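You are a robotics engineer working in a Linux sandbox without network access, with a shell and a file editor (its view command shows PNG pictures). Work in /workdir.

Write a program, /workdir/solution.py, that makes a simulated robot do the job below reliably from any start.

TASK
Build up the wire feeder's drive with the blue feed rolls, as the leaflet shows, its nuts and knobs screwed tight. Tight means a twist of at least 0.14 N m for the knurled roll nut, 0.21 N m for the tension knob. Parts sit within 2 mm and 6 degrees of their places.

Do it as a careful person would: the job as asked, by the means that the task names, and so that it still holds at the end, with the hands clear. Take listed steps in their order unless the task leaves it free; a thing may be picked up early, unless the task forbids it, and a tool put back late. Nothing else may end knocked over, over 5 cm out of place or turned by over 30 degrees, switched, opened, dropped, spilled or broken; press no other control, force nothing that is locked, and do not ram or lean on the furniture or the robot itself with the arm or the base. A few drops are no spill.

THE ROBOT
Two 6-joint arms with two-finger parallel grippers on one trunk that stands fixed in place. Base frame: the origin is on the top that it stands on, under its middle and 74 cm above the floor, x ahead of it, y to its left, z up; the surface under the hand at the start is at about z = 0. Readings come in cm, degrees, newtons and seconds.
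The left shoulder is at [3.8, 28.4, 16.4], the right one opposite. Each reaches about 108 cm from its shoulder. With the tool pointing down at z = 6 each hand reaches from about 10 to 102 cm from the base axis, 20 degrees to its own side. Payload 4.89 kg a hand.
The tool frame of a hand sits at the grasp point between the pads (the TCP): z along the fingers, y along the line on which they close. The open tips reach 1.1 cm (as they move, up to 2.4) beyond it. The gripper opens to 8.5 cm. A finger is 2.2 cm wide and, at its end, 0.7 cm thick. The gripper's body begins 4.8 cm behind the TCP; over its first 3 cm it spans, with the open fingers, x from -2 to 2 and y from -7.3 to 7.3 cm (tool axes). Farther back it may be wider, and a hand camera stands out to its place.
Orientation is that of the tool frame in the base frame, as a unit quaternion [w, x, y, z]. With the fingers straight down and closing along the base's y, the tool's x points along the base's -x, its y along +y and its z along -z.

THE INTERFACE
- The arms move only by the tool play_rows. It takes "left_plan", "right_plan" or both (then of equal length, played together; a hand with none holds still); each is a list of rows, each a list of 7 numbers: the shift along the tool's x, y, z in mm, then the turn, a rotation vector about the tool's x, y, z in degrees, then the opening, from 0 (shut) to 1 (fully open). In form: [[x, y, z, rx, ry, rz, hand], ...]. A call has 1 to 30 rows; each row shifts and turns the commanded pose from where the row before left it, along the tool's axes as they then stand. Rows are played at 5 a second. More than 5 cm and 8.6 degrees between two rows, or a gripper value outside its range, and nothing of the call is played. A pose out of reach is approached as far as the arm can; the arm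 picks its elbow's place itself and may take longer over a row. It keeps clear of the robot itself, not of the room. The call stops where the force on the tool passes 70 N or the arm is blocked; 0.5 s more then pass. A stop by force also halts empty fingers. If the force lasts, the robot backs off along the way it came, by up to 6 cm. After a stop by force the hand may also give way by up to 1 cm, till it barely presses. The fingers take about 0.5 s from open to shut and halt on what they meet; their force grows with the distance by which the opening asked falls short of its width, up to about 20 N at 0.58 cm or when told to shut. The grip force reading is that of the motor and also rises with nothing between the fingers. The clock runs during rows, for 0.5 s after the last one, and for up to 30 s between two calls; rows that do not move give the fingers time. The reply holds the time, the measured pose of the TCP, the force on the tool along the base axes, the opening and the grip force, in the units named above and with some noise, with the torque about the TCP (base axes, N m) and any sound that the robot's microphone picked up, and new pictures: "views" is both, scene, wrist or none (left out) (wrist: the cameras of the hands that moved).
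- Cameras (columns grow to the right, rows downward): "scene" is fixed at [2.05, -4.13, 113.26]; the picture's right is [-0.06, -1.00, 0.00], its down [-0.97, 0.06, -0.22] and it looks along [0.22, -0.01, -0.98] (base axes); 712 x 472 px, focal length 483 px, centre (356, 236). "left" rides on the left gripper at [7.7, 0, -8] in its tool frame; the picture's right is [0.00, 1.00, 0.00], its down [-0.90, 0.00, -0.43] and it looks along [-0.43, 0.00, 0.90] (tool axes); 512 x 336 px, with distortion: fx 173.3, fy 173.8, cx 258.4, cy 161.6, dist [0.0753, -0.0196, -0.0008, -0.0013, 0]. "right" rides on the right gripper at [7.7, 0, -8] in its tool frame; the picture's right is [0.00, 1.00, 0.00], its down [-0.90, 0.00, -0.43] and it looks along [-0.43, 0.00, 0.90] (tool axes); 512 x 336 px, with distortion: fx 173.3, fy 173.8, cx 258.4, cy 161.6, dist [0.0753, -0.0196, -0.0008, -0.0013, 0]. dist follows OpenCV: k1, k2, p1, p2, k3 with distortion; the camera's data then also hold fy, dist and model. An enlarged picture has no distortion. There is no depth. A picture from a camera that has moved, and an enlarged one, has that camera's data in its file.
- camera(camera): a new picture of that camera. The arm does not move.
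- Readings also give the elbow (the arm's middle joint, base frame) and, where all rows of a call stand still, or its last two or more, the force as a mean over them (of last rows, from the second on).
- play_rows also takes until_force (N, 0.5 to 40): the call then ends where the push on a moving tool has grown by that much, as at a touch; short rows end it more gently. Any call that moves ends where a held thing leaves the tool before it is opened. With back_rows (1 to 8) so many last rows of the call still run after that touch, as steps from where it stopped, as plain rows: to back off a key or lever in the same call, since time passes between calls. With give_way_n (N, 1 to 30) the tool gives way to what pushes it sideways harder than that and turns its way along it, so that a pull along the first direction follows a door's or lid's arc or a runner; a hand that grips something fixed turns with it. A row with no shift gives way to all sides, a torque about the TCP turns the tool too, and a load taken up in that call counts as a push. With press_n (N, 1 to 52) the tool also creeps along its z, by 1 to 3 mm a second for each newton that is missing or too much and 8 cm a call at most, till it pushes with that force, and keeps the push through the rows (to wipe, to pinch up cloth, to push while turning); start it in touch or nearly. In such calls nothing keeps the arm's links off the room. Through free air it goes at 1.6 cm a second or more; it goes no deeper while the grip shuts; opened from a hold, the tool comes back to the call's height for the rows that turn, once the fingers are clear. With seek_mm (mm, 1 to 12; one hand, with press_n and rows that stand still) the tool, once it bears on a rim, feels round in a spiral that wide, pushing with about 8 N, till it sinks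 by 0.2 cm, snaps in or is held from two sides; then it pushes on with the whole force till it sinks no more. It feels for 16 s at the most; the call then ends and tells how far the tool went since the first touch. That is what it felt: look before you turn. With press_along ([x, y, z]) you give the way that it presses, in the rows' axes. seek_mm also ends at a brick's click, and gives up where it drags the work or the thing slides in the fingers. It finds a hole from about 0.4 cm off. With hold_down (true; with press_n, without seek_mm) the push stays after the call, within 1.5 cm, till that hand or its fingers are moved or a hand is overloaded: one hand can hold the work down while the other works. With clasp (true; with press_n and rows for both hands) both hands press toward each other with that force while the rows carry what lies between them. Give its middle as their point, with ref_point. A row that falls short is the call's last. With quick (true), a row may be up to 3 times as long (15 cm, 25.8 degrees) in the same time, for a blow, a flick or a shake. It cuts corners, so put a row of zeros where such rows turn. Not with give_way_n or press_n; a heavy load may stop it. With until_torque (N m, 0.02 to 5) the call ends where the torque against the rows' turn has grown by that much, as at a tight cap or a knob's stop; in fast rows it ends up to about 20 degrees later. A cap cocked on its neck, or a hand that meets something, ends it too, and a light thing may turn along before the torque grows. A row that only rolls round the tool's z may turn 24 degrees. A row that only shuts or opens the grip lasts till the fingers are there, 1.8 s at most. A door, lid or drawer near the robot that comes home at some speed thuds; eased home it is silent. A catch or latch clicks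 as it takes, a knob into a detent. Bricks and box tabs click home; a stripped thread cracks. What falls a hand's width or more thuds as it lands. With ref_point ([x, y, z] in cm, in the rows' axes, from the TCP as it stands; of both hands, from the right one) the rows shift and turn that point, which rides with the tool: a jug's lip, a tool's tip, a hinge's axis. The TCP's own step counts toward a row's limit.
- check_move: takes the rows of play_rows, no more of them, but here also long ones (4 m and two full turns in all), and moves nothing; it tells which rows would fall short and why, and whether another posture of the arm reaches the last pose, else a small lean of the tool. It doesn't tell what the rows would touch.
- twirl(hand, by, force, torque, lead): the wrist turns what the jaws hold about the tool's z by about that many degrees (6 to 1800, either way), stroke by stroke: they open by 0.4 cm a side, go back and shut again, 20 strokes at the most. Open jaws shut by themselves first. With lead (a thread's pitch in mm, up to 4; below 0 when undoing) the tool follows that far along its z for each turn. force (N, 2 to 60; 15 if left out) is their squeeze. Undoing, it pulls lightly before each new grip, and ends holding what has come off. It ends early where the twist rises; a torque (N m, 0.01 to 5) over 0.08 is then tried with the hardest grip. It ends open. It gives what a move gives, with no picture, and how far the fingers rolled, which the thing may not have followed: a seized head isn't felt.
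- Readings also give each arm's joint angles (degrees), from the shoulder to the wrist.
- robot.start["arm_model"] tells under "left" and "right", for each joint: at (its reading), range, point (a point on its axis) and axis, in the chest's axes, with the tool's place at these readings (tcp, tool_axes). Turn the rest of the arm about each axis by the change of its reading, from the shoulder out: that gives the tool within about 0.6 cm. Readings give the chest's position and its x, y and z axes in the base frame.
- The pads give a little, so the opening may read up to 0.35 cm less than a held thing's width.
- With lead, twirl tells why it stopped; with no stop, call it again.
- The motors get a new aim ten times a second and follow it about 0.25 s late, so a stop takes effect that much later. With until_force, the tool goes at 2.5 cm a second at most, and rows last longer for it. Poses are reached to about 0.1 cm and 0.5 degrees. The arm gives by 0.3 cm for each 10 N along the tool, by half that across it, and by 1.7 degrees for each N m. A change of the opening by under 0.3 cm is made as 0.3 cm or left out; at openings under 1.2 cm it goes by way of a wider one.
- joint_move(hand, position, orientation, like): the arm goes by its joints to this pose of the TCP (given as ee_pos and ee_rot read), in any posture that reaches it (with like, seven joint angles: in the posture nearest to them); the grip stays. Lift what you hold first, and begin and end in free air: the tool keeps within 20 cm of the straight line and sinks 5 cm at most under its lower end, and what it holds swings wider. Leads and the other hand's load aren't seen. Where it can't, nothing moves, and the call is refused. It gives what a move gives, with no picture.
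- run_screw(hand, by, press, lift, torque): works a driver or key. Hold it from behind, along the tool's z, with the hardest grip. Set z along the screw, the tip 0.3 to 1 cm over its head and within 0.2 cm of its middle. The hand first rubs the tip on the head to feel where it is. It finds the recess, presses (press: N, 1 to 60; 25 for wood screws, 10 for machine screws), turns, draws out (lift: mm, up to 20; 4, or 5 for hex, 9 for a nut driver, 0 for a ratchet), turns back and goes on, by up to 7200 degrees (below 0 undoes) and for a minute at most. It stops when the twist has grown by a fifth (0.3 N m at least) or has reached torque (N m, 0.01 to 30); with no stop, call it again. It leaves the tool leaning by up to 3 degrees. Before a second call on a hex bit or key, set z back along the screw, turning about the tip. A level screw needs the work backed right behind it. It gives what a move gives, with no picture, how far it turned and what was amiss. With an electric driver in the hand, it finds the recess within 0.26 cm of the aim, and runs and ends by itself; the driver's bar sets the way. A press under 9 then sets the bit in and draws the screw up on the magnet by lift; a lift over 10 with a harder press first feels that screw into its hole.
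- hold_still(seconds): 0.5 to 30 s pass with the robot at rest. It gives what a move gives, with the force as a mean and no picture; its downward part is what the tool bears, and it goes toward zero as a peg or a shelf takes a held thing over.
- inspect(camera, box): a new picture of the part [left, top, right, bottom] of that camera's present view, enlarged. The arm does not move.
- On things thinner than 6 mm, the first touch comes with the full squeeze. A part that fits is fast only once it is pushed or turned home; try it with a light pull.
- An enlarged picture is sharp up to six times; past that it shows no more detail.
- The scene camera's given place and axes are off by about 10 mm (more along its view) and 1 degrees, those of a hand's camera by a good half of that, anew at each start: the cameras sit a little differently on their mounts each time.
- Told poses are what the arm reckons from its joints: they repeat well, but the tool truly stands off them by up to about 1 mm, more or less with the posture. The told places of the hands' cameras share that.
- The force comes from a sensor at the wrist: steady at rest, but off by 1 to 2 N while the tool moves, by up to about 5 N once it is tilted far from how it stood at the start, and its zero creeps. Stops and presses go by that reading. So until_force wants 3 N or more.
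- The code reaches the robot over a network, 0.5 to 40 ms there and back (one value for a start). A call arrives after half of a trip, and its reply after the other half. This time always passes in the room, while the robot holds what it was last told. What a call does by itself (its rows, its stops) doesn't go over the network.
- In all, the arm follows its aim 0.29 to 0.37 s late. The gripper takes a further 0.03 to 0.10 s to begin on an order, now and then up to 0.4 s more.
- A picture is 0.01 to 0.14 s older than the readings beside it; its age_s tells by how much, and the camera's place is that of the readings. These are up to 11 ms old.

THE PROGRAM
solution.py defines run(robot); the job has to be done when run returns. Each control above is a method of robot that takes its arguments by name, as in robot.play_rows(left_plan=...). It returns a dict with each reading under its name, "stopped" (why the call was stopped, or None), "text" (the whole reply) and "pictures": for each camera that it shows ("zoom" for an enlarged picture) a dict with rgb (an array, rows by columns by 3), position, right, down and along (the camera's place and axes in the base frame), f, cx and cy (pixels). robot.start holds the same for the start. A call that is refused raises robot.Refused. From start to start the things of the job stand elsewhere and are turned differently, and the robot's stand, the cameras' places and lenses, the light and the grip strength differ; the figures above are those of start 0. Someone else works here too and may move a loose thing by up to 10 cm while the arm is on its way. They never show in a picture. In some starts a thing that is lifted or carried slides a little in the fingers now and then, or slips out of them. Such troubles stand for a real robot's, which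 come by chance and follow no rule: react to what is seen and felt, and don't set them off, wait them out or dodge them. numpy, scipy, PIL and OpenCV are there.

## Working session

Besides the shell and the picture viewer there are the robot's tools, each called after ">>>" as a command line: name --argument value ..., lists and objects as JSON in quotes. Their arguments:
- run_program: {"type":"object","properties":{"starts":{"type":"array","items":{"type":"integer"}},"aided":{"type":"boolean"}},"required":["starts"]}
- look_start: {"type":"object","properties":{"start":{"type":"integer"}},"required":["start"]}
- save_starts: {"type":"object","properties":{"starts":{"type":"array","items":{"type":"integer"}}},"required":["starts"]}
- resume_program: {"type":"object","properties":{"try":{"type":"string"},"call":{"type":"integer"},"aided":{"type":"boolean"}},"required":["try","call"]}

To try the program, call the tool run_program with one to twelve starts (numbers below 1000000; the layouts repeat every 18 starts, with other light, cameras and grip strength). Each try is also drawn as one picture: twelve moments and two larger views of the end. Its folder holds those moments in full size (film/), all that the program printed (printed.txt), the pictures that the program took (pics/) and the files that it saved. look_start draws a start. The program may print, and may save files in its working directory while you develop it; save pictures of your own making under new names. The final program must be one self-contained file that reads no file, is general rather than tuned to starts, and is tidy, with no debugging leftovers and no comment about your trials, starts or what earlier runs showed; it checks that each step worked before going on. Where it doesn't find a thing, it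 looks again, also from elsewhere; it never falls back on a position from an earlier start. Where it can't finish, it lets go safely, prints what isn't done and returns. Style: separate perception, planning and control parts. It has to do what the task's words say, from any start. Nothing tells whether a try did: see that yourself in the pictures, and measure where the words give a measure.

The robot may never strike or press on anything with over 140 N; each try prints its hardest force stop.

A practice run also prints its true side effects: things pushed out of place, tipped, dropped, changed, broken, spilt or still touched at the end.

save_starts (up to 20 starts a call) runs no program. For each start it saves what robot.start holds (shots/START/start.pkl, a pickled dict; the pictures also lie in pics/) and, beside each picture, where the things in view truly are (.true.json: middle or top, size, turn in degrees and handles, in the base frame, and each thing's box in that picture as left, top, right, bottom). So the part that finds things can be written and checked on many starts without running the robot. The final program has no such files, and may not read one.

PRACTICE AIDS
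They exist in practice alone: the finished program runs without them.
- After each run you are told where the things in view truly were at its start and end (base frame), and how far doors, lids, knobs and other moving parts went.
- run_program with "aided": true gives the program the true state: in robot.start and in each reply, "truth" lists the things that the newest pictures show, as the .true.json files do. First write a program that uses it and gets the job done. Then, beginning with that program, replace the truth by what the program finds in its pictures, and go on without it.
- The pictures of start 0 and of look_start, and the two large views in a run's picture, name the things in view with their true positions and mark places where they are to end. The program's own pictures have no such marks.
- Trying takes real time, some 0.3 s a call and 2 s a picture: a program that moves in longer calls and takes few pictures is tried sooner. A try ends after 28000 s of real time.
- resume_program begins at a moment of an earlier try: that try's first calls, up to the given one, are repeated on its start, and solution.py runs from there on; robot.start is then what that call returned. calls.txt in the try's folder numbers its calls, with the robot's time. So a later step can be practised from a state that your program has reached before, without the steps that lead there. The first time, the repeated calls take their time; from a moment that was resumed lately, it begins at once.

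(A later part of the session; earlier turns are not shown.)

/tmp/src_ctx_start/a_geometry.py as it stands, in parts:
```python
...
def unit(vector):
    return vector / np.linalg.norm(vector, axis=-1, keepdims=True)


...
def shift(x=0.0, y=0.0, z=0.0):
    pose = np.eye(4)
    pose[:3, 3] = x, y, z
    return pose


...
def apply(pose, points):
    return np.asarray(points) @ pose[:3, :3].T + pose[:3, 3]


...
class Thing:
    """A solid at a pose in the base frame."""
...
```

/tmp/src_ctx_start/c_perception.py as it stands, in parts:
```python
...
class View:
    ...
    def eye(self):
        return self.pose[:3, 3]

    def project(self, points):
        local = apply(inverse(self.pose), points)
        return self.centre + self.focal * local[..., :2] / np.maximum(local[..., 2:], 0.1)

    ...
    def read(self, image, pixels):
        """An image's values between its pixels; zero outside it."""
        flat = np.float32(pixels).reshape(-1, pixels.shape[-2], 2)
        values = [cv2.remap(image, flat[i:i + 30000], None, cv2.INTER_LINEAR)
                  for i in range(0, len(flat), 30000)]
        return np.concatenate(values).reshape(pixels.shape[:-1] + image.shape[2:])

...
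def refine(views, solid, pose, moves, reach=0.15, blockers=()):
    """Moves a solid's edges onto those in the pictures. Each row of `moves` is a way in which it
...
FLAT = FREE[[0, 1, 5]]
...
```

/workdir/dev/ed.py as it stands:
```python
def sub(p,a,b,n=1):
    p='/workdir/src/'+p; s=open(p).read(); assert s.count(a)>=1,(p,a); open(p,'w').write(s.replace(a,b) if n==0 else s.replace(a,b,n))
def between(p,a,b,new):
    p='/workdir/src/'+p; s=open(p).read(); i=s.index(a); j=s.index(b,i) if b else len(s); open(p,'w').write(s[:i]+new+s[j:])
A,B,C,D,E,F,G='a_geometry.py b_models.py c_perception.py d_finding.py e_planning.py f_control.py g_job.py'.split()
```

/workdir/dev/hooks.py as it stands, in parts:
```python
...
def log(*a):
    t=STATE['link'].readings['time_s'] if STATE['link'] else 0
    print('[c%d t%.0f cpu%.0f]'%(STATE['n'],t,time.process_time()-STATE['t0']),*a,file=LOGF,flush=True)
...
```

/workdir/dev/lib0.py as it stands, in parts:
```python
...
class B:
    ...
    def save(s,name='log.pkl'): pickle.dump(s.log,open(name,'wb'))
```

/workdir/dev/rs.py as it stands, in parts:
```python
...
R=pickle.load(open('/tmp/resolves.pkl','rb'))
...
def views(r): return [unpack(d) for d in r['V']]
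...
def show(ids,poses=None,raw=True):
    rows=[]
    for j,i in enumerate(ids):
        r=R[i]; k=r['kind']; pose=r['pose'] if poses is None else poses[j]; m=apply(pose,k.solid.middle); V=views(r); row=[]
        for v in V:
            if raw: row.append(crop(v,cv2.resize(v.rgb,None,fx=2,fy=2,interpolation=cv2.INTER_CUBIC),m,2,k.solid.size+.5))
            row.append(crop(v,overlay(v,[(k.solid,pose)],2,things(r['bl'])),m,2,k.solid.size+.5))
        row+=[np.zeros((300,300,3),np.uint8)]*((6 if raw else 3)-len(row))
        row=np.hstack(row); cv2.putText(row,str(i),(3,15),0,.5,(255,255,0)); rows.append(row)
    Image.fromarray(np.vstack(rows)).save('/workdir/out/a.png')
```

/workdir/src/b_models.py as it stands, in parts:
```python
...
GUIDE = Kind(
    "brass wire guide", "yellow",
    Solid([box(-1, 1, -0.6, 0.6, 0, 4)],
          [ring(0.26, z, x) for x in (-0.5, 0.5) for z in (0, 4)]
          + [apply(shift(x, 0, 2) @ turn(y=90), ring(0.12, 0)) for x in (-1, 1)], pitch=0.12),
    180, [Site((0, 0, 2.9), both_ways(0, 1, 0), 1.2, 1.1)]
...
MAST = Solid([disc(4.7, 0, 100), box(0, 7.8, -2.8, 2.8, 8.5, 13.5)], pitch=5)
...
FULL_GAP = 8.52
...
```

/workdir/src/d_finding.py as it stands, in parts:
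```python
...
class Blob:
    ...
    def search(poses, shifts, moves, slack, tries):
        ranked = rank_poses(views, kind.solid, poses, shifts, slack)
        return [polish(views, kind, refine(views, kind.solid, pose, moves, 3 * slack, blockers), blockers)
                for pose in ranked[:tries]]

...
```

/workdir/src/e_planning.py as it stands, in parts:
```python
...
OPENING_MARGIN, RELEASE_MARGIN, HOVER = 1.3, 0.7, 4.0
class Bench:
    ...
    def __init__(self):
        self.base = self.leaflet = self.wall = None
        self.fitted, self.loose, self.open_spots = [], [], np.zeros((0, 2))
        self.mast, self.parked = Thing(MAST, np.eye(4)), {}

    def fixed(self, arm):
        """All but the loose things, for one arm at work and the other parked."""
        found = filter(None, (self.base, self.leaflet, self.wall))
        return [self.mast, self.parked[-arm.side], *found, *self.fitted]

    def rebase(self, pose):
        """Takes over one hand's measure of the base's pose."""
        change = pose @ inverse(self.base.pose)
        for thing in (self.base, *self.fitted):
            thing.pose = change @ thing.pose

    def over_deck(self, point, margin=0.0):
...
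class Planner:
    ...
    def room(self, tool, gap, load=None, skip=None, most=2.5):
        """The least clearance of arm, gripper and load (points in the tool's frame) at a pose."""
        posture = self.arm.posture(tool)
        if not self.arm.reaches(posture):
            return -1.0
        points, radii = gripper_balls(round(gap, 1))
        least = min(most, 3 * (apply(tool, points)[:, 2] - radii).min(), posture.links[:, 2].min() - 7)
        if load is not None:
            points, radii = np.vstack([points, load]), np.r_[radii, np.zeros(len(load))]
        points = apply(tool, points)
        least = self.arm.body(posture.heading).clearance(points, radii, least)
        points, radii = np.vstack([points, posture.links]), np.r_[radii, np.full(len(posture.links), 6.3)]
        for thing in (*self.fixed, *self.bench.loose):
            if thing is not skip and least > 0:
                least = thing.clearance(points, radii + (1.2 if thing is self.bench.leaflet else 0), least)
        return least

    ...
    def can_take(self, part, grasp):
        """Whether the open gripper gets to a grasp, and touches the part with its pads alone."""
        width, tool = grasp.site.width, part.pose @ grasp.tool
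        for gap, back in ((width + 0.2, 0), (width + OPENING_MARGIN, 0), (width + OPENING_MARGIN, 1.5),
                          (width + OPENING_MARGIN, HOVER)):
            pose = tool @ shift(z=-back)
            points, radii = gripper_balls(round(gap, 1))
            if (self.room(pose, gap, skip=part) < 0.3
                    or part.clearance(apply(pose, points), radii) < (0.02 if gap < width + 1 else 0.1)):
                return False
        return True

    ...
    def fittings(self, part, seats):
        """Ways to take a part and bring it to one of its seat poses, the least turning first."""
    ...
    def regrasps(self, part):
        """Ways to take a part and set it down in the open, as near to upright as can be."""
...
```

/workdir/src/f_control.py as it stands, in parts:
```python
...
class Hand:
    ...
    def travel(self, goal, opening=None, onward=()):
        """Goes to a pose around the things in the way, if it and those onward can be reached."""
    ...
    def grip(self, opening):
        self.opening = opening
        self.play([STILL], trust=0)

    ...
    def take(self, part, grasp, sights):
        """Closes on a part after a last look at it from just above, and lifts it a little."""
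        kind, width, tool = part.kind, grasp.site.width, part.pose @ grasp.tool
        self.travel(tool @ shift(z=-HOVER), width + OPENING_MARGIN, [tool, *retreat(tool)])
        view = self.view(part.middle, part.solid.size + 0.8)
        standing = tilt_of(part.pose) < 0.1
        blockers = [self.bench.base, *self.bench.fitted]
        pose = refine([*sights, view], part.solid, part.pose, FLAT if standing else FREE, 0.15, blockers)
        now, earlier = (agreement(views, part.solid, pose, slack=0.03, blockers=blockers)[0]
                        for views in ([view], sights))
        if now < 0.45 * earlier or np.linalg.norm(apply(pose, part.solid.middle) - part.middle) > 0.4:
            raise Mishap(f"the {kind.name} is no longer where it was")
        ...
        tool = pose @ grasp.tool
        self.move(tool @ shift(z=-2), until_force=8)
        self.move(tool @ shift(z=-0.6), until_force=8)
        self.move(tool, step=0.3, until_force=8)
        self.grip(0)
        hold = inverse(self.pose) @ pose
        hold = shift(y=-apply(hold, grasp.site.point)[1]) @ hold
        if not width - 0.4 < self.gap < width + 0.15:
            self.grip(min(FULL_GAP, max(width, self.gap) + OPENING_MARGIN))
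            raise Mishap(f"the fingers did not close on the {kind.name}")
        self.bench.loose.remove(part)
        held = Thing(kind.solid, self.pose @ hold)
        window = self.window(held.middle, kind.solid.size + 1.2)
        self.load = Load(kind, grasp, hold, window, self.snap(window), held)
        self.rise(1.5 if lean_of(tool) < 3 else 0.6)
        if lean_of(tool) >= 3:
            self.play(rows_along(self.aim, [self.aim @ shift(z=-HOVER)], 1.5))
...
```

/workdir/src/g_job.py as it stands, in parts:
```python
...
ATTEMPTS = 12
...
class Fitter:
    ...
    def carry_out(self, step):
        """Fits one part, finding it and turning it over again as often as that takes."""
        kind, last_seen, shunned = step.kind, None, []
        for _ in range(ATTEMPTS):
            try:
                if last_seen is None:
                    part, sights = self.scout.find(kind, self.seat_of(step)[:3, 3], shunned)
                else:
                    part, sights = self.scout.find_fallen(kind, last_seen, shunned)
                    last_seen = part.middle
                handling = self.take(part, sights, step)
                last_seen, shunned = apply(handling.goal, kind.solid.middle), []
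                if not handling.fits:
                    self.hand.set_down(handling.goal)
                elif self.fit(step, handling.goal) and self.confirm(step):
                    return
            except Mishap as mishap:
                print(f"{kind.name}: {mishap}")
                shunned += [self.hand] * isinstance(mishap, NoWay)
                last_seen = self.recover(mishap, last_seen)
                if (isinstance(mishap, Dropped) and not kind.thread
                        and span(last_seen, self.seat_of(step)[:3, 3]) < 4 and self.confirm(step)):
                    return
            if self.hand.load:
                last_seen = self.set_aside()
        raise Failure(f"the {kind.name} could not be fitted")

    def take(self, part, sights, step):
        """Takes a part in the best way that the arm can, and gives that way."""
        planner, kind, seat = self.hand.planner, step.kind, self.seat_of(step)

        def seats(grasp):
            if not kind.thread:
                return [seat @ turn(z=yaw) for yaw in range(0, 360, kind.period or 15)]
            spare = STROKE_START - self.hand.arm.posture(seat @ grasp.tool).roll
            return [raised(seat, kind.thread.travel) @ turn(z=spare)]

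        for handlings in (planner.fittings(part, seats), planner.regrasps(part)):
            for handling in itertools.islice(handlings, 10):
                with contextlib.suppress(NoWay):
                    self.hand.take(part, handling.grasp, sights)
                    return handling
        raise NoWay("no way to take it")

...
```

```bash
cd /workdir; awk '/c434 /,/c560 /' runs/036_start1/log.txt | grep -v "^\[c[0-9]* t[0-9]* cpu[0-9]*\]       " | cut -c1-200 | head -30; ls runs/036_start1; cat /tmp/t6.log | awk '$3=="True"{print $4}' | sort | head -3 | tr '\n' ' ';  awk '$3=="False"{print $4,$1,$2}' /tmp/t6.log | sort -r | head -12 | tr '\n' ';'; wc -l /tmp/t6.log
```

```text
[c434 t483 cpu80] DROP brass wire guide at [31.07 10.   13.86] tilt 0 -> ([24.6, -13.2, 1.0], 90)
[c434 t483 cpu80] MISHAP Dropped released [31.07 10.   13.86] gap 0.0
[c448 t492 cpu80]   confirm 0.00 [ 0.09  0.08 -1.04] brass wire guide at [31.19 10.01  5.96] tilt 0 yaw 90.6 | true d[ 6.59 23.21  4.96] tilt 90 yaw 96.0
[c457 t498 cpu80]   changes []
[c464 t502 cpu81]   recLOW yellow [ 24.48 -13.1 ] 0.23 brass wire guide [0.9  0.19] px/cm 38
[c465 t502 cpu82]   rec- pale [ 24.56 -13.1 ] 0.04 knurled roll nut ('brass wire guide', 0.1, 90) px/cm 40
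[c474 t509 cpu86] resolve 0.68 [ 24.48 -13.1    1.4 ] brass wire guide at [ 24.63 -13.25   1.03] tilt 89 yaw -163.3 | true d[ 0.03 -0.05  0.03] tilt 90 yaw 96.0
[c474 t509 cpu87] take brass wire guide at [ 24.63 -13.25   1.03] tilt 89 yaw -163.3 | true d[ 0.03 -0.05  0.03] tilt 90 yaw 96.0 lean 45 site 1 cost 23
[c484 t526 cpu88]   held gap 1.21 F 33.8 hold-nominal [0.03 0.01 0.06 0.22 0.12 0.45]
[c484 t526 cpu88] set_down [ 27.   -10.     4.01] tilt 180 lean 46
[c497 t543 cpu88]   REC! yellow [ 27.18 -10.07] 0.76 brass wire guide None px/cm 37
[c498 t543 cpu89]   REC! red [ 33.49 -17.47] 0.80 red feed roll None px/cm 42
[c507 t550 cpu93] resolve 0.77 [ 27.11 -10.01   2.  ] brass wire guide at [ 27.1  -10.05   1.96] tilt 0 yaw 119.0
[c507 t550 cpu93] take brass wire guide at [ 27.1  -10.05   1.96] tilt 0 yaw 119.0 lean 0 site 0 cost 0
[c516 t567 cpu94]   held gap 1.21 F 33.8 hold-nominal [-0.01  0.   -0.04  0.1   0.04  0.04]
[c520 t571 cpu94]   slide 0.000 brass wire guide at [31.12  9.94  9.13] tilt 0 yaw 89.8 | true d[ 0.02 -0.16 -0.07] tilt 179 yaw -90.0
[c524 t577 cpu94]   home True [-0.05  0.   -0.03] F [-2.3, -3.5, 11.1]
[c539 t588 cpu94]   confirm 0.56 [-0.    0.02  0.  ] brass wire guide at [31.09  9.95  7.  ] tilt 0 yaw 91.0
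[c539 t588 cpu94] === STEP blue feed roll
[c543 t590 cpu94]   REC! blue [41.44 23.06] 0.80 blue feed roll None px/cm 45
[c544 t590 cpu95]   rec- dark [38.49 14.11] 0.02 knurled roll nut None px/cm 46
[c544 t590 cpu95] take blue feed roll at [41.52 23.04  0.7 ] tilt 0 yaw 1.5 lean 0 site 0 cost 0
[c553 t602 cpu95]   held gap 3.87 F 33.5 hold-nominal [-0.01  0.    0.02  0.02  0.16 -0.1 ]
[c557 t605 cpu95] DROP blue feed roll at [41.56 23.06  6.26] tilt 0 -> None
[c557 t605 cpu95] MISHAP Dropped released [41.56 23.06  6.26] gap 0.0
[c568 t615 cpu95]   changes [array([38.29, 19.95,  7.  ])]
[c577 t620 cpu100] resolve 0.01 [38.29 19.95  7.  ] blue feed roll at [38.32 18.87  6.61] tilt 90 yaw -13.5
[c581 t626 cpu100]   REC! blue [41.56 22.98] 0.81 blue feed roll None px/cm 45
[c582 t626 cpu100]   rec- dark [38.46 13.41] 0.00 drive pinion None px/cm 46
[c591 t632 cpu103] resolve 0.77 [41.62 22.97  0.7 ] blue feed roll at [41.66 22.96  0.66] tilt 1 yaw -2.6
calls.txt
dump.pkl
film
film.png
log.txt
pics
printed.txt
solution.py
0.46 0.47 0.47 0.61 88 knob;0.61 88 knob;0.44 32 pinion;0.44 32 pinion;0.35 20 pinion;0.35 20 pinion;0.25 59 gear;0.20 138 nut;0.18 218 guide;0.16 174 knob;0.16 145 nut;0.16 112 guide;171 /tmp/t6.log
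```

View /workdir/runs/036_start1/film.png

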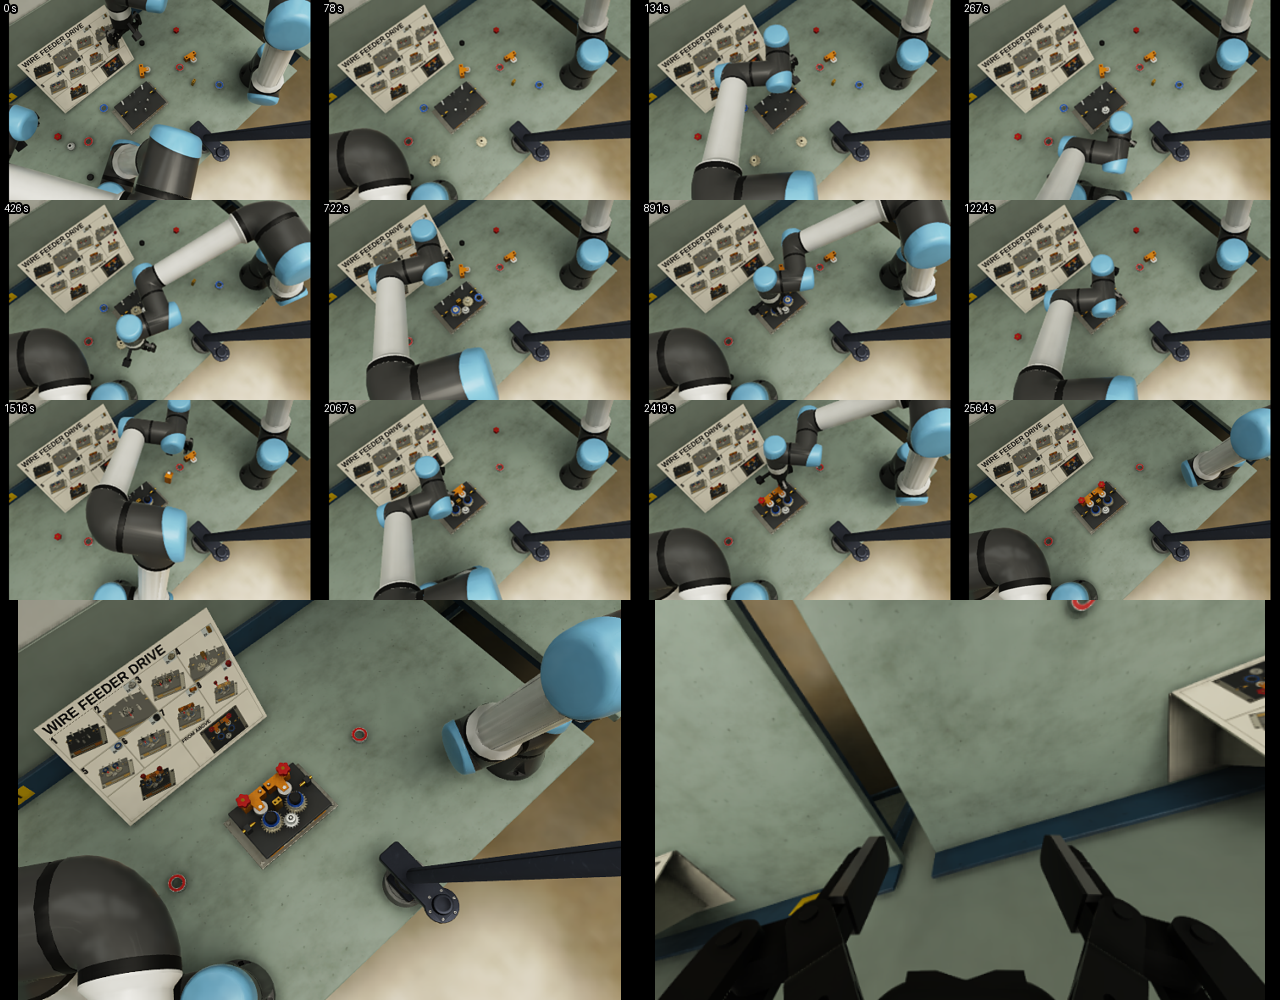

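```bash
cd /workdir/dev; cat > t7.py <<'E'
from rs import *
tiles=[]
for i in (300,304,308,312,97,210,61,321):
    r=R[i]; V=views(r); P=r['pose']
    up=P[2,:3]; ax=np.argmax(abs(up[:2])); s=np.sign(up[ax])
    v=max(V,key=lambda v:unit(v.eye-P[:3,3])[2])
    P=refine([v],GUIDE.solid,P,FLAT,0.1)
    a,z=np.meshgrid(np.linspace(-1.25,1.25,200),np.linspace(4.3,-.3,368))
    pts=np.stack([np.full_like(a,s*1.0),a,z] if ax==0 else [a,np.full_like(a,s*.6),z],-1)
    im=cv2.remap(v.rgb,np.float32(v.project(apply(P,pts))),None,cv2.INTER_CUBIC)
    for zz in (0,2,4): y=int(round((4.3-zz)/4.6*367)); im[y,:14]=255; im[y,-14:]=255
    cv2.putText(im,str(i),(3,15),0,.5,(255,255,255)); tiles.append(im)
Image.fromarray(np.hstack(tiles)).save('/workdir/out/a.png')
E
python3 t7.py
```

```text
(no output)
```

View /workdir/out/a.png

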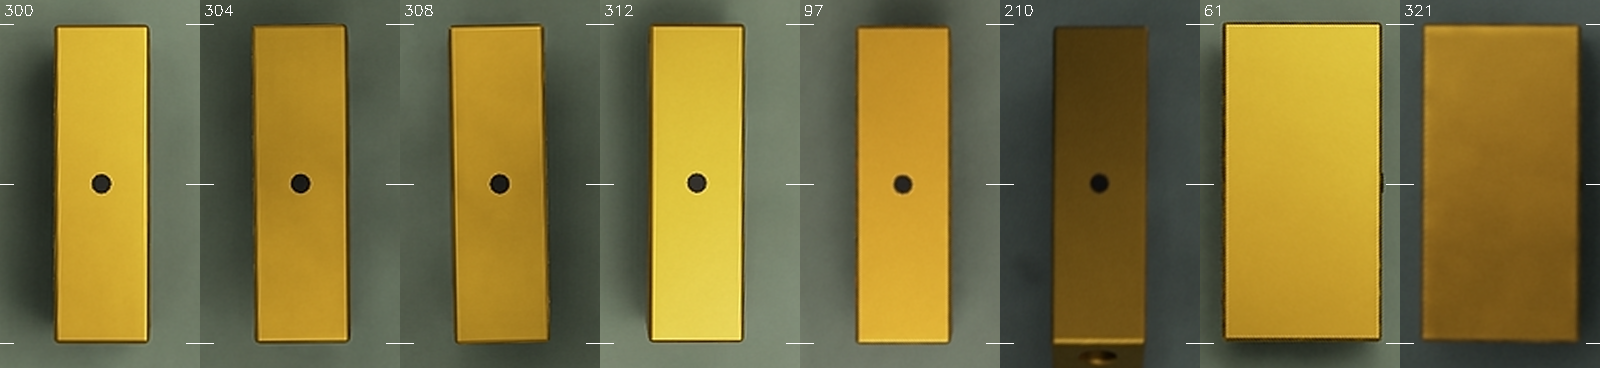

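```bash
cd /workdir; python3 - <<'E'
exec(open('dev/ed.py').read())
sub(E,'''        self.mast, self.parked = Thing(MAST, np.eye(4)), {}
''','''        self.mast, self.parked = Thing(MAST, np.eye(4)), {}
        self.cramped = False            # whether a hemmed-in part calls for narrower margins

    def margin(self, thing):
        """The extra distance to keep from a thing."""
        if self.cramped:
            return -0.5 if thing in self.loose else -0.15
        return 1.2 if thing is self.leaflet else 0.0

    @property
    def opening_margin(self):
        return RELEASE_MARGIN if self.cramped else OPENING_MARGIN
''')
sub(E,"radii + (1.2 if thing is self.bench.leaflet else 0), least)","radii + self.bench.margin(thing), least)")
sub(E,'''        for gap, back in ((width + 0.2, 0), (width + OPENING_MARGIN, 0), (width + OPENING_MARGIN, 1.5),
                          (width + OPENING_MARGIN, HOVER)):
''','''        opening = width + self.bench.opening_margin
        for gap, back in ((width + 0.2, 0), (opening, 0), (opening, 1.5), (opening, HOVER)):
''')
sub(E,"(0.02 if gap < width + 1 else 0.1)","(0.02 if gap < opening else 0.1)")
sub(F,"self.travel(tool @ shift(z=-HOVER), width + OPENING_MARGIN, [","self.travel(tool @ shift(z=-HOVER), width + self.bench.opening_margin, [")
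sub(F,"self.grip(min(FULL_GAP, max(width, self.gap) + OPENING_MARGIN))","self.grip(min(FULL_GAP, max(width, self.gap) + self.bench.opening_margin))")
sub(G,'''        for _ in range(ATTEMPTS):
            try:
''','''        for _ in range(ATTEMPTS):
            self.bench.cramped = False
            try:
''')
sub(G,'''                handling = self.take(part, sights, step)
''','''                self.bench.cramped = len(shunned) > 1
                handling = self.take(part, sights, step)
''')
sub(G,"        for handlings in (planner.fittings(part, seats), planner.regrasps(part)):","        for handlings in ([] if self.bench.cramped else planner.fittings(part, seats), planner.regrasps(part)):")
E
python3 - <<'E'
import glob,re,collections
S=collections.defaultdict(list)
for f in glob.glob('/workdir/runs/0[23][5-7]*/log.txt'):
    for l in open(f):
        m=re.search(r'confirm (\S+) \[([^]]*)\] ([a-z ]+) at',l)
        if m: S[m[3]].append((float(m[1]),max(abs(float(x)) for x in m[2].split())))
for k,v in S.items():
    g=sorted(x for x in v if x[0]>.35); print(k,len(g),[x[0] for x in g[:4]],'med',g[len(g)//2][0],'maxd',sorted(x[1] for x in g)[-3:],'| bad',sorted(x for x in v if x[0]<=.35)[-3:])
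E
grep -n "" runs/036_start2/log.txt | awk '/c1407 /,/c1433 /' | cut -c1-150 | tail -12; grep -n "" runs/036_start2/calls.txt | sed -n '1420,1424p' | cut -c1-100
```

```text
drive pinion 19 [0.62, 0.66, 0.67, 0.7] med 0.72 maxd [0.06, 0.06, 0.07] | bad [(0.16, 0.89)]
carrier gear 38 [0.66, 0.67, 0.72, 0.72] med 0.76 maxd [0.14, 0.15, 0.17] | bad [(0.05, 0.96), (0.11, 1.11)]
brass wire guide 19 [0.56, 0.62, 0.64, 0.66] med 0.68 maxd [0.08, 0.09, 0.1] | bad [(0.0, 1.04)]
blue feed roll 38 [0.65, 0.68, 0.72, 0.75] med 0.81 maxd [0.08, 0.09, 0.1] | bad [(0.27, 1.06)]
knurled roll nut 37 [0.61, 0.62, 0.63, 0.63] med 0.71 maxd [0.04, 0.05, 0.06] | bad []
pressure arm 36 [0.61, 0.62, 0.63, 0.65] med 0.68 maxd [0.09, 0.09, 0.1] | bad [(0.05, 0.95), (0.08, 1.06), (0.09, 1.07)]
tension knob 35 [0.61, 0.62, 0.62, 0.62] med 0.66 maxd [0.07, 0.08, 0.1] | bad []
256:[c1407 t1768 cpu252] DROP tension knob at [38.03  1.23 13.51] tilt 0 -> ([35.5, 5.6, 9.2], 0)
257:[c1407 t1768 cpu252] MISHAP Dropped released [38.03  1.23 13.51] gap 0.0
258:[c1418 t1777 cpu252]   changes []
259:[c1422 t1781 cpu252]   recLOW red [46.94  6.9 ] 0.37 tension knob [-0.33 -0.14] px/cm 45
260:[c1423 t1781 cpu252]   rec- dark [38.18  0.27] 0.00 carrier gear ('pressure arm', 5.4, 0) px/cm 45
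261:[c1424 t1781 cpu253]   rec- pale [46.44  6.71] 0.15 carrier gear ('tension knob', 0.9, 180) px/cm 44
262:[c1433 t1787 cpu265] resolve 0.76 [46.94  6.9   1.4 ] tension knob at [47.33  7.11  1.25] tilt 177 yaw 172.5 | true d[ 0.03  0.11 -0.05] tilt 180 
1420:1420 1780.8 s play_rows
1421:1421 1780.8 s inspect
1422:1422 1780.8 s inspect
1423:1423 1781.0 s inspect
1424:1424 1781.2 s inspect
```

```bash
cd /workdir && wc -l src/*.py && ls dev runs | head -80 && cat /tmp/t6.log | tail -5; ps aux | grep python | head
```

```text
   257 src/a_geometry.py
   210 src/b_models.py
   234 src/c_perception.py
   295 src/d_finding.py
   413 src/e_planning.py
   323 src/f_control.py
   411 src/g_job.py
  2143 total
dev:
ba1.py
ba2.py
build.py
cat.py
cls.py
collect.py
dim.py
dim2.py
drops.py
dsum.sh
e1.py
e2.py
e3.py
e4.py
e5.py
e6.py
e7.py
ed.py
flip.py
hooks.py
lib0.py
lib1.py
lib2.py
mont.py
oracle.py
probe.py
pv.py
rs.py
sum.sh
t1.py
t10.py
t2.py
t2b.py
t3.py
t4.py
t5.py
t6.py
t7.py
t8.py
t9.py
truth.py

runs:
002_start0
003_start0
004_start0
005_start0
006_start0
007_start0
008_start0
008_start1
008_start13
008_start16
008_start17
008_start3
008_start4
008_start8
008_start9
009_start0
010_start0
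010_start18
010_start36
011_start0
011_start54
011_start72
012_start0
013_start0
014_start0
015_start0
016_start0
016_start18
016_start36
016_start54
017_start0
018_start0
019_start0
020_start0
021_start0
022_start1
243 nut False 0.00 tilt 90/87 d 1.2 7s
244 nut False 0.02 tilt 102/97 d 2.7 2s
245 nut False 0.01 tilt 114/90 d 1.4 6s
246 nut False 0.07 tilt 102/87 d 0.3 7s
248 nut False 0.01 tilt 3/93 d 2.0 6s
agent     6709  0.0  0.0   4320  2640 ?        S    22:23   0:00 grep python
```

```bash
cd /workdir && cat src/g_job.py
```

```text
# ======================================================================================
# The job
# ======================================================================================

ATTEMPTS = 12
WIDE = [85, 0, 427, 224]


@dataclass
class Step:
    kind: Kind
    seat: np.ndarray                    # in the base's frame
    pin_top: float

    @property
    def entry(self):
        return self.pin_top - self.seat[2, 3]


def meshing_yaw(pinion_yaw, post):
    """The turn at which a gear on a post meets the pinion's teeth with its gaps."""
    towards = math.degrees(math.atan2(post[1] - SHAFT[1], post[0] - SHAFT[0]))
    return towards + 180 - wrap(pinion_yaw - towards, 20) * 18 / 24 + 7.5


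def leaflet_steps():
    def at(place, z, yaw=0.0):
        return shift(*place, z) @ turn(z=yaw)

    return ([Step(PINION, at(SHAFT, DECK), 7.6)]
            + [Step(GEAR, at(post, DECK), 8.45) for post in POSTS]
            + [Step(GUIDE, at(np.mean(DOWELS, 0), DECK, 90), 6.11)]
            + [Step(BLUE_ROLL, at(post, 6.2), 8.45) for post in POSTS]
            + [Step(NUT, at(post, 7.7), 8.45) for post in POSTS]
            + [Step(ARM, at(np.mean(pins, 0), DECK, -90), 8.82) for pins in zip(PIVOTS, STUDS)]
            + [Step(KNOB, at(stud, 8.0), 8.82) for stud in STUDS])


class Scout:
    """Moves the cameras about to keep the picture of the bench up to date."""

    def __init__(self, robot):
        self.bench, link = Bench(), Link(robot)
        self.hands = [Hand(link, side, self.bench) for side in ("right", "left")]
        self.hand, self.shaft = self.hands[1], None
        self.leads = []                 # blobs that have turned up
        self.missed = {}                # where a part of a kind was last looked for in vain
        self.before = {}                # each hand's pictures of the base since the last step

    def use(self, hand):
        """Brings one hand to work, with the other out of its way."""
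        if hand is not self.hand:
            self.hand.swing(PARKED)
            self.hand = hand
            if hand.arm.heading(hand.aim) * hand.arm.side > 90:
                hand.swing(READY)
            if hand.base_pose is not None:
                self.bench.rebase(hand.base_pose)

    def get_bearings(self):
        """Finds the base and the leaflet, calibrates both cameras, and finds the parts."""
        for hand in self.hands:
            hand.rise(max(0.1, 36 - hand.aim[2, 3]))
        self.use(self.hands[0])
        for nudge in (0, 4, -4):
            views = list(self.overlook([(28, 2, 0), (44, 20, 0), (44, -2, 0), (44, -24, 0)], nudge))
            self.bench.base, self.bench.leaflet = find_base(views), find_leaflet(views)
            if self.bench.base and self.bench.leaflet:
                self.bench.wall = find_wall(views, self.bench.leaflet)
                if self.measure_base():
                    break
        else:
            raise Failure("the feeder's base and the leaflet were not both made out")
        views += self.survey()
        self.use(self.hands[1])
        if not any(self.measure_base(turned) for turned in (0, 15, -15)):
            raise Failure("the second camera did not make out the feeder's base")
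        views += self.survey()
        self.bench.leaflet = find_leaflet(views) or self.bench.leaflet
        self.bench.wall = find_wall(views, self.bench.leaflet)
        self.bench.open_spots = find_open_spots(views)

    def overlook(self, places, nudge):
        """Wide pictures from high places; their y and yaw count towards the hand's own side."""
        hand, side = self.hand, self.hand.arm.side
        for x, y, yaw in places:
            with contextlib.suppress(NoWay):
                hand.travel(hanging(x + nudge, side * (y + nudge), 34, side * yaw), FULL_GAP)
                view = hand.snap(WIDE)
                if hand.camera.tint is None:
                    hand.camera.tint = bench_tint([view])
                yield view

    def survey(self, nudge=0):
        """Scans the bench from above, and gives the wide pictures."""
        views = []
        for view in self.overlook([(28, -2, 0), (27, -30, 0), (22, -18, -170), (46, 2, 0), (46, 33, 0)], nudge):
            self.scan(view)
            views.append(view)
        return views

    def measure_base(self, turned=0):
        """Calibrates the present hand's camera on the base, and tells whether that worked."""
        hand, rough, views, guesses, shaft_views = self.hand, self.bench.base.pose, [], [], []
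        hand.camera.mount, centre = np.eye(4), apply(rough, [1.5, 0, 8])
        heading = hand.arm.heading(hanging(*centre)) + turned
        for roll, behind, z in ((-135, 0, 16), (-90, 6, 14), (-30, 0, 16), (30, 6, 14), (90, 0, 16), (135, 6, 14)):
            hand.travel(hanging(*centre[:2], z, heading + roll) @ shift(-behind), FULL_GAP)
            views.append(hand.view(centre, 8))
            guesses.append(match_pins(views[-1], half_turns(rough)))
            if behind and self.shaft is None:
                shaft_views.append(hand.view(apply(guesses[-1], [*SHAFT, 7.4]), 1))
        hand.base_pose = calibrate(views, guesses)
        if hand.base_pose is not None:
            self.bench.rebase(hand.base_pose)
            if self.shaft is None:
                self.shaft = shaft_yaw(shaft_views, hand.base_pose)
        return hand.base_pose is not None

    def scan(self, wide, focus=None):
        """Updates the loose things from a picture. New things, and those near a focus, are
        recognised in close pictures, which are given by thing."""
        bench, fixed, sights = self.bench, self.hand.planner.fixed, {}
        hidden = wide.cover([*fixed, *wide.blockers], 2)
        for thing in list(bench.loose):
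            shown = wide.cover([thing])
            if (wide.shows(wide.project(thing.middle), 12) and hidden[shown].mean() < 0.4
                    and wide.colours["bench"][shown & ~hidden].mean() > 0.85):
                bench.loose.remove(thing)
        for blob in find_blobs(wide, fixed):
            known = next((thing for thing in bench.loose
                          if wide.cover([thing], 0.4 * wide.scale(blob.point))[wide.index(blob.point)]), None)
            if known and (known in sights or focus is None or span(blob.point, focus) > 11
                          or blob.colour != known.kind.colour and known.kind.colour not in ("pale", "dark")):
                continue
            view = self.hand.view(blob.point, 4.6 if blob.colour == "yellow" else 3.8)
            score, thing = recognise(view, blob, fixed)
            if score > LIKELY:
                bench.loose = [other for other in bench.loose if span(other.middle, thing.middle) > 2.4]
                bench.loose.append(thing)
                sights[thing] = view
                if not known:
                    self.leads.append(Blob(blob.colour, thing.middle, thing.kind if score > SURE else None))
        self.leads += find_blobs(wide, fixed + bench.loose)
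        return sights

    def scan_around(self, point, radius, height, eyes=()):
        self.hand.look_at(point, height, eyes)
        return self.scan(self.hand.view(point, radius), point)

    def searches(self, point):
        """Looks ever farther afield, and yields after each look."""
        eyes = []
        for radius, height in ((12, 16), (22, 26), (22, 26), (22, 22)):
            with contextlib.suppress(NoWay):
                self.scan_around(np.r_[point[:2], 1.0], radius, height, eyes[1:])
                eyes.append(apply(self.hand.pose, CAMERA_PLACE))
                yield
        for nudge in (0, 4):
            for hand in sorted(self.hands, key=lambda hand: hand is not self.hand):
                self.use(hand)
                self.survey(nudge)
                yield

    def effort(self, hand, point, shunned):
        distance = span(point, hand.arm.base)
        return (30 * (hand.planner.ease(point) < 0.2) + 8 * (distance > 80) + 200 * (distance > 100)
                + distance / 10 + 6 * (hand is not self.hand) + 45 * shunned.count(hand))

    def use_for(self, point, shunned):
        self.use(min(self.hands, key=lambda hand: self.effort(hand, point, shunned)))

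    def find(self, kind, seat, shunned):
        """Finds the handiest part of a kind; gives it and close pictures of it."""
        def cost(thing):
            return min(self.effort(hand, thing.middle, shunned) for hand in self.hands) + span(thing.middle, seat) / 3

        self.leads = []
        while any(thing.kind is kind for thing in self.bench.loose):
            expected = min((thing for thing in self.bench.loose if thing.kind is kind), key=cost)
            self.use_for(expected.middle, shunned)
            self.note_base()
            for thing, view in self.scan_around(expected.middle, 11, 13).items():
                if thing.kind is kind and span(thing.middle, expected.middle) < 3:
                    return thing, [view]
            if expected in self.bench.loose:
                self.bench.loose.remove(expected)
            self.missed[kind] = expected.middle
        return self.search(kind, self.missed.get(kind, seat), shunned)

    def find_fallen(self, kind, point, shunned):
        """Finds a part that has fallen, or been let go, near a point."""
        self.leads = []
        self.bench.loose = [thing for thing in self.bench.loose
                            if thing.kind is not kind or span(thing.middle, point) > 1]
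        if point[2] > DECK - 0.5 and self.bench.over_deck(point, 14):
            self.use(self.hand if self.hand in self.before else next(iter(self.before)))
            places = find_changes(self.watch_base(), self.before[self.hand], self.bench.base)
            self.leads = [Blob(kind.colour, place, None if order else kind) for order, place in enumerate(places)]
        return self.search(kind, point, shunned)

    def search(self, kind, point, shunned):
        """Follows up what turns up around a point until a part is found, however it lies. The more
        doubtful a lead, the more looks are taken first."""
        def doubt(lead):
            if lead.kind:
                return 0 if lead.kind is kind else 6
            return 1 if lead.colour == kind.colour else 3 if {lead.colour, kind.colour} == {"pale", "dark"} else 5

        tried = []
        for looks, _ in enumerate(itertools.chain([None], self.searches(point))):
            for lead in sorted(self.leads, key=lambda lead: (doubt(lead), span(lead.point, point))):
                if doubt(lead) <= looks and all(np.linalg.norm(lead.point - other) > 1.5 for other in tried):
                    tried.append(lead.point)
                    found = self.examine(kind, lead.point, shunned)
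                    if found:
                        return found
        raise Failure(f"no {kind.name} was found")

    def examine(self, kind, point, shunned):
        """Looks at a place from three sides for a part; gives it and the pictures, or None."""
        self.use_for(point, shunned)
        floor = DECK if self.bench.over_deck(point, 0.5) and point[2] > 3.5 else 0.0
        views = []
        for _ in range(3):
            with contextlib.suppress(NoWay):
                self.hand.look_at(point, 13 + floor, [view.eye for view in views])
                views.append(self.hand.view(point, kind.solid.size + 1.8))
        if views:
            score, pose = resolve(views, kind, point, floor, [self.bench.base, *self.bench.fitted])
            if score > POSSIBLE:
                part = Thing(kind.solid, pose, kind)
                self.bench.loose = [thing for thing in self.bench.loose
                                    if part.clearance(thing.middle[None]) > 0.4] + [part]
                return part, views
        return None

    def watch_base(self, detail=None):
        """Pictures of the whole deck from three set places, and close ones of a detail if given."""
        base, views, close = self.bench.base.pose, [], []
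        places = [(5, 6), (5, -6), (13, 0)]
        for x, y in places:
            self.hand.travel(base @ hanging(x, y, 19), FULL_GAP)
            views.append(self.hand.view(apply(base, [1.5, 0, DECK]), 10.5))
            if detail is not None:
                close.append(self.hand.view(detail, 4))
        return views if detail is None else (views, close)

    def note_base(self):
        if self.hand not in self.before:
            self.before[self.hand] = self.watch_base()


class Fitter:
    """Carries out the leaflet's steps."""

    def __init__(self, robot):
        self.scout = Scout(robot)
        self.bench, self.steps = self.scout.bench, leaflet_steps()

    @property
    def hand(self):
        return self.scout.hand

    def work(self):
        self.scout.get_bearings()
        while self.steps:
            self.carry_out(self.steps[0])
            self.steps.pop(0)

    def seat_of(self, step):
        """The pose in which a step's part is to end."""
        base, yaw = self.bench.base.pose, 0.0
        if step.kind is PINION:
            yaw = self.scout.shaft - 30
        elif step.kind is GEAR:
            yaw = meshing_yaw(yaw_of(inverse(base) @ self.bench.fitted[0].pose), step.seat[:2, 3])
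        return base @ step.seat @ turn(z=yaw)

    def carry_out(self, step):
        """Fits one part, finding it and turning it over again as often as that takes."""
        kind, last_seen, shunned = step.kind, None, []
        for _ in range(ATTEMPTS):
            self.bench.cramped = False
            try:
                if last_seen is None:
                    part, sights = self.scout.find(kind, self.seat_of(step)[:3, 3], shunned)
                else:
                    part, sights = self.scout.find_fallen(kind, last_seen, shunned)
                    last_seen = part.middle
                self.bench.cramped = len(shunned) > 1
                handling = self.take(part, sights, step)
                last_seen, shunned = apply(handling.goal, kind.solid.middle), []
                if not handling.fits:
                    self.hand.set_down(handling.goal)
                elif self.fit(step, handling.goal) and self.confirm(step):
                    return
            except Mishap as mishap:
                print(f"{kind.name}: {mishap}")
                shunned += [self.hand] * isinstance(mishap, NoWay)
                last_seen = self.recover(mishap, last_seen)
                if (isinstance(mishap, Dropped) and not kind.thread
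                        and span(last_seen, self.seat_of(step)[:3, 3]) < 4 and self.confirm(step)):
                    return
            if self.hand.load:
                last_seen = self.set_aside()
        raise Failure(f"the {kind.name} could not be fitted")

    def take(self, part, sights, step):
        """Takes a part in the best way that the arm can, and gives that way."""
        planner, kind, seat = self.hand.planner, step.kind, self.seat_of(step)

        def seats(grasp):
            if not kind.thread:
                return [seat @ turn(z=yaw) for yaw in range(0, 360, kind.period or 15)]
            spare = STROKE_START - self.hand.arm.posture(seat @ grasp.tool).roll
            return [raised(seat, kind.thread.travel) @ turn(z=spare)]

        for handlings in ([] if self.bench.cramped else planner.fittings(part, seats), planner.regrasps(part)):
            for handling in itertools.islice(handlings, 10):
                with contextlib.suppress(NoWay):
                    self.hand.take(part, handling.grasp, sights)
                    return handling
        raise NoWay("no way to take it")

    def fit(self, step, goal):
        """Brings the held part to its seat and lets go; tells whether it got there."""
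        hand, thread = self.hand, step.kind.thread
        tool = goal @ inverse(hand.load.pose)
        above = raised(tool, step.pin_top - goal[2, 3])
        hand.travel(raised(above, 1.0))
        if hand.slide() > 0.1:
            raise Mishap("it has slid in the fingers")
        for attempt in range(3):
            hand.move(raised(above, 0.6))
            hand.move(raised(above, 0.25))
            if hand.start_thread(tool, attempt > 0) if thread else hand.push_home(tool):
                break
            hand.rise(above[2, 3] + 1.0 - hand.aim[2, 3])
            hand.travel(raised(above, 1.0))
            if not thread:
                return False
        else:
            return False
        if not thread:
            hand.let_go(RELEASE_MARGIN)
        elif hand.screw_tight(step.kind, self.seat_of(step)) < thread.needed:
            raise Failure(f"the {step.kind.name} is not tight")
        return True

    def confirm(self, step):
        """Looks whether a step's part sits on its seat, and counts it as fitted if so."""
        kind, seat, bench = step.kind, self.seat_of(step), self.bench
        views, close = self.scout.watch_base(apply(seat, kind.solid.middle))
        poses = [seat @ spin for spin in spins(kind)] if kind.round else [seat]
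        shifts = grid(around(0.1, 0.1), around(0.1, 0.1), around(1.0, 0.1))
        score, pose = best_fit(close, kind.solid, poses, shifts, UPRIGHT, [bench.base, *bench.fitted], 0.04)
        if score * kind.weight < LIKELY or np.linalg.norm(pose[:3, 3] - seat[:3, 3]) > 0.2:
            return False
        bench.fitted.append(Thing(kind.solid, placed(pose, seat[:3, 3]), kind))
        self.scout.before = {self.hand: views}
        return True

    def recover(self, mishap, last_seen):
        """Frees the hand after a mishap; gives the place where the part may now lie any way."""
        hand = self.hand
        if isinstance(mishap, Dropped):
            last_seen, hand.load = hand.pose[:3, 3], None
            hand.grip(min(FULL_GAP, hand.gap + 0.8))
        if not isinstance(mishap, NoWay):
            hand.rise(4)
        return last_seen

    def set_aside(self):
        """Sets the held part down in the open, and gives the place."""
        hand, load = self.hand, self.hand.load
        part = Thing(load.kind.solid, hand.pose @ load.pose, load.kind)
        try:
            for goal in itertools.islice(hand.planner.settings_down(part, load.grasp, hand.aim), 12):
                with contextlib.suppress(NoWay):
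                    hand.set_down(goal)
                    return goal[:3, 3]
        except Dropped as mishap:
            return self.recover(mishap, None)
        raise Failure(f"there is no place to set the {load.kind.name} down")

    def withdraw(self):
        """Leaves the hands empty and clear."""
        if self.hand:
            with contextlib.suppress(Mishap, Failure):
                if self.hand.load:
                    self.set_aside()
            with contextlib.suppress(Mishap):
                if self.hand.load:
                    self.hand.touch(raised(self.hand.aim, -self.hand.aim[2, 3]), 4, 0.5)
                    self.hand.let_go(OPENING_MARGIN)
            with contextlib.suppress(Mishap):
                self.hand.swing(READY)


def run(robot):
    fitter = Fitter(robot)
    try:
        fitter.work()
    except (Failure, Mishap, robot.Refused) as reason:
        print(f"Stopped: {reason}. Not fitted: {', '.join(step.kind.name for step in fitter.steps)}.")
    else:
        print("The drive is built up.")
    fitter.withdraw()
```

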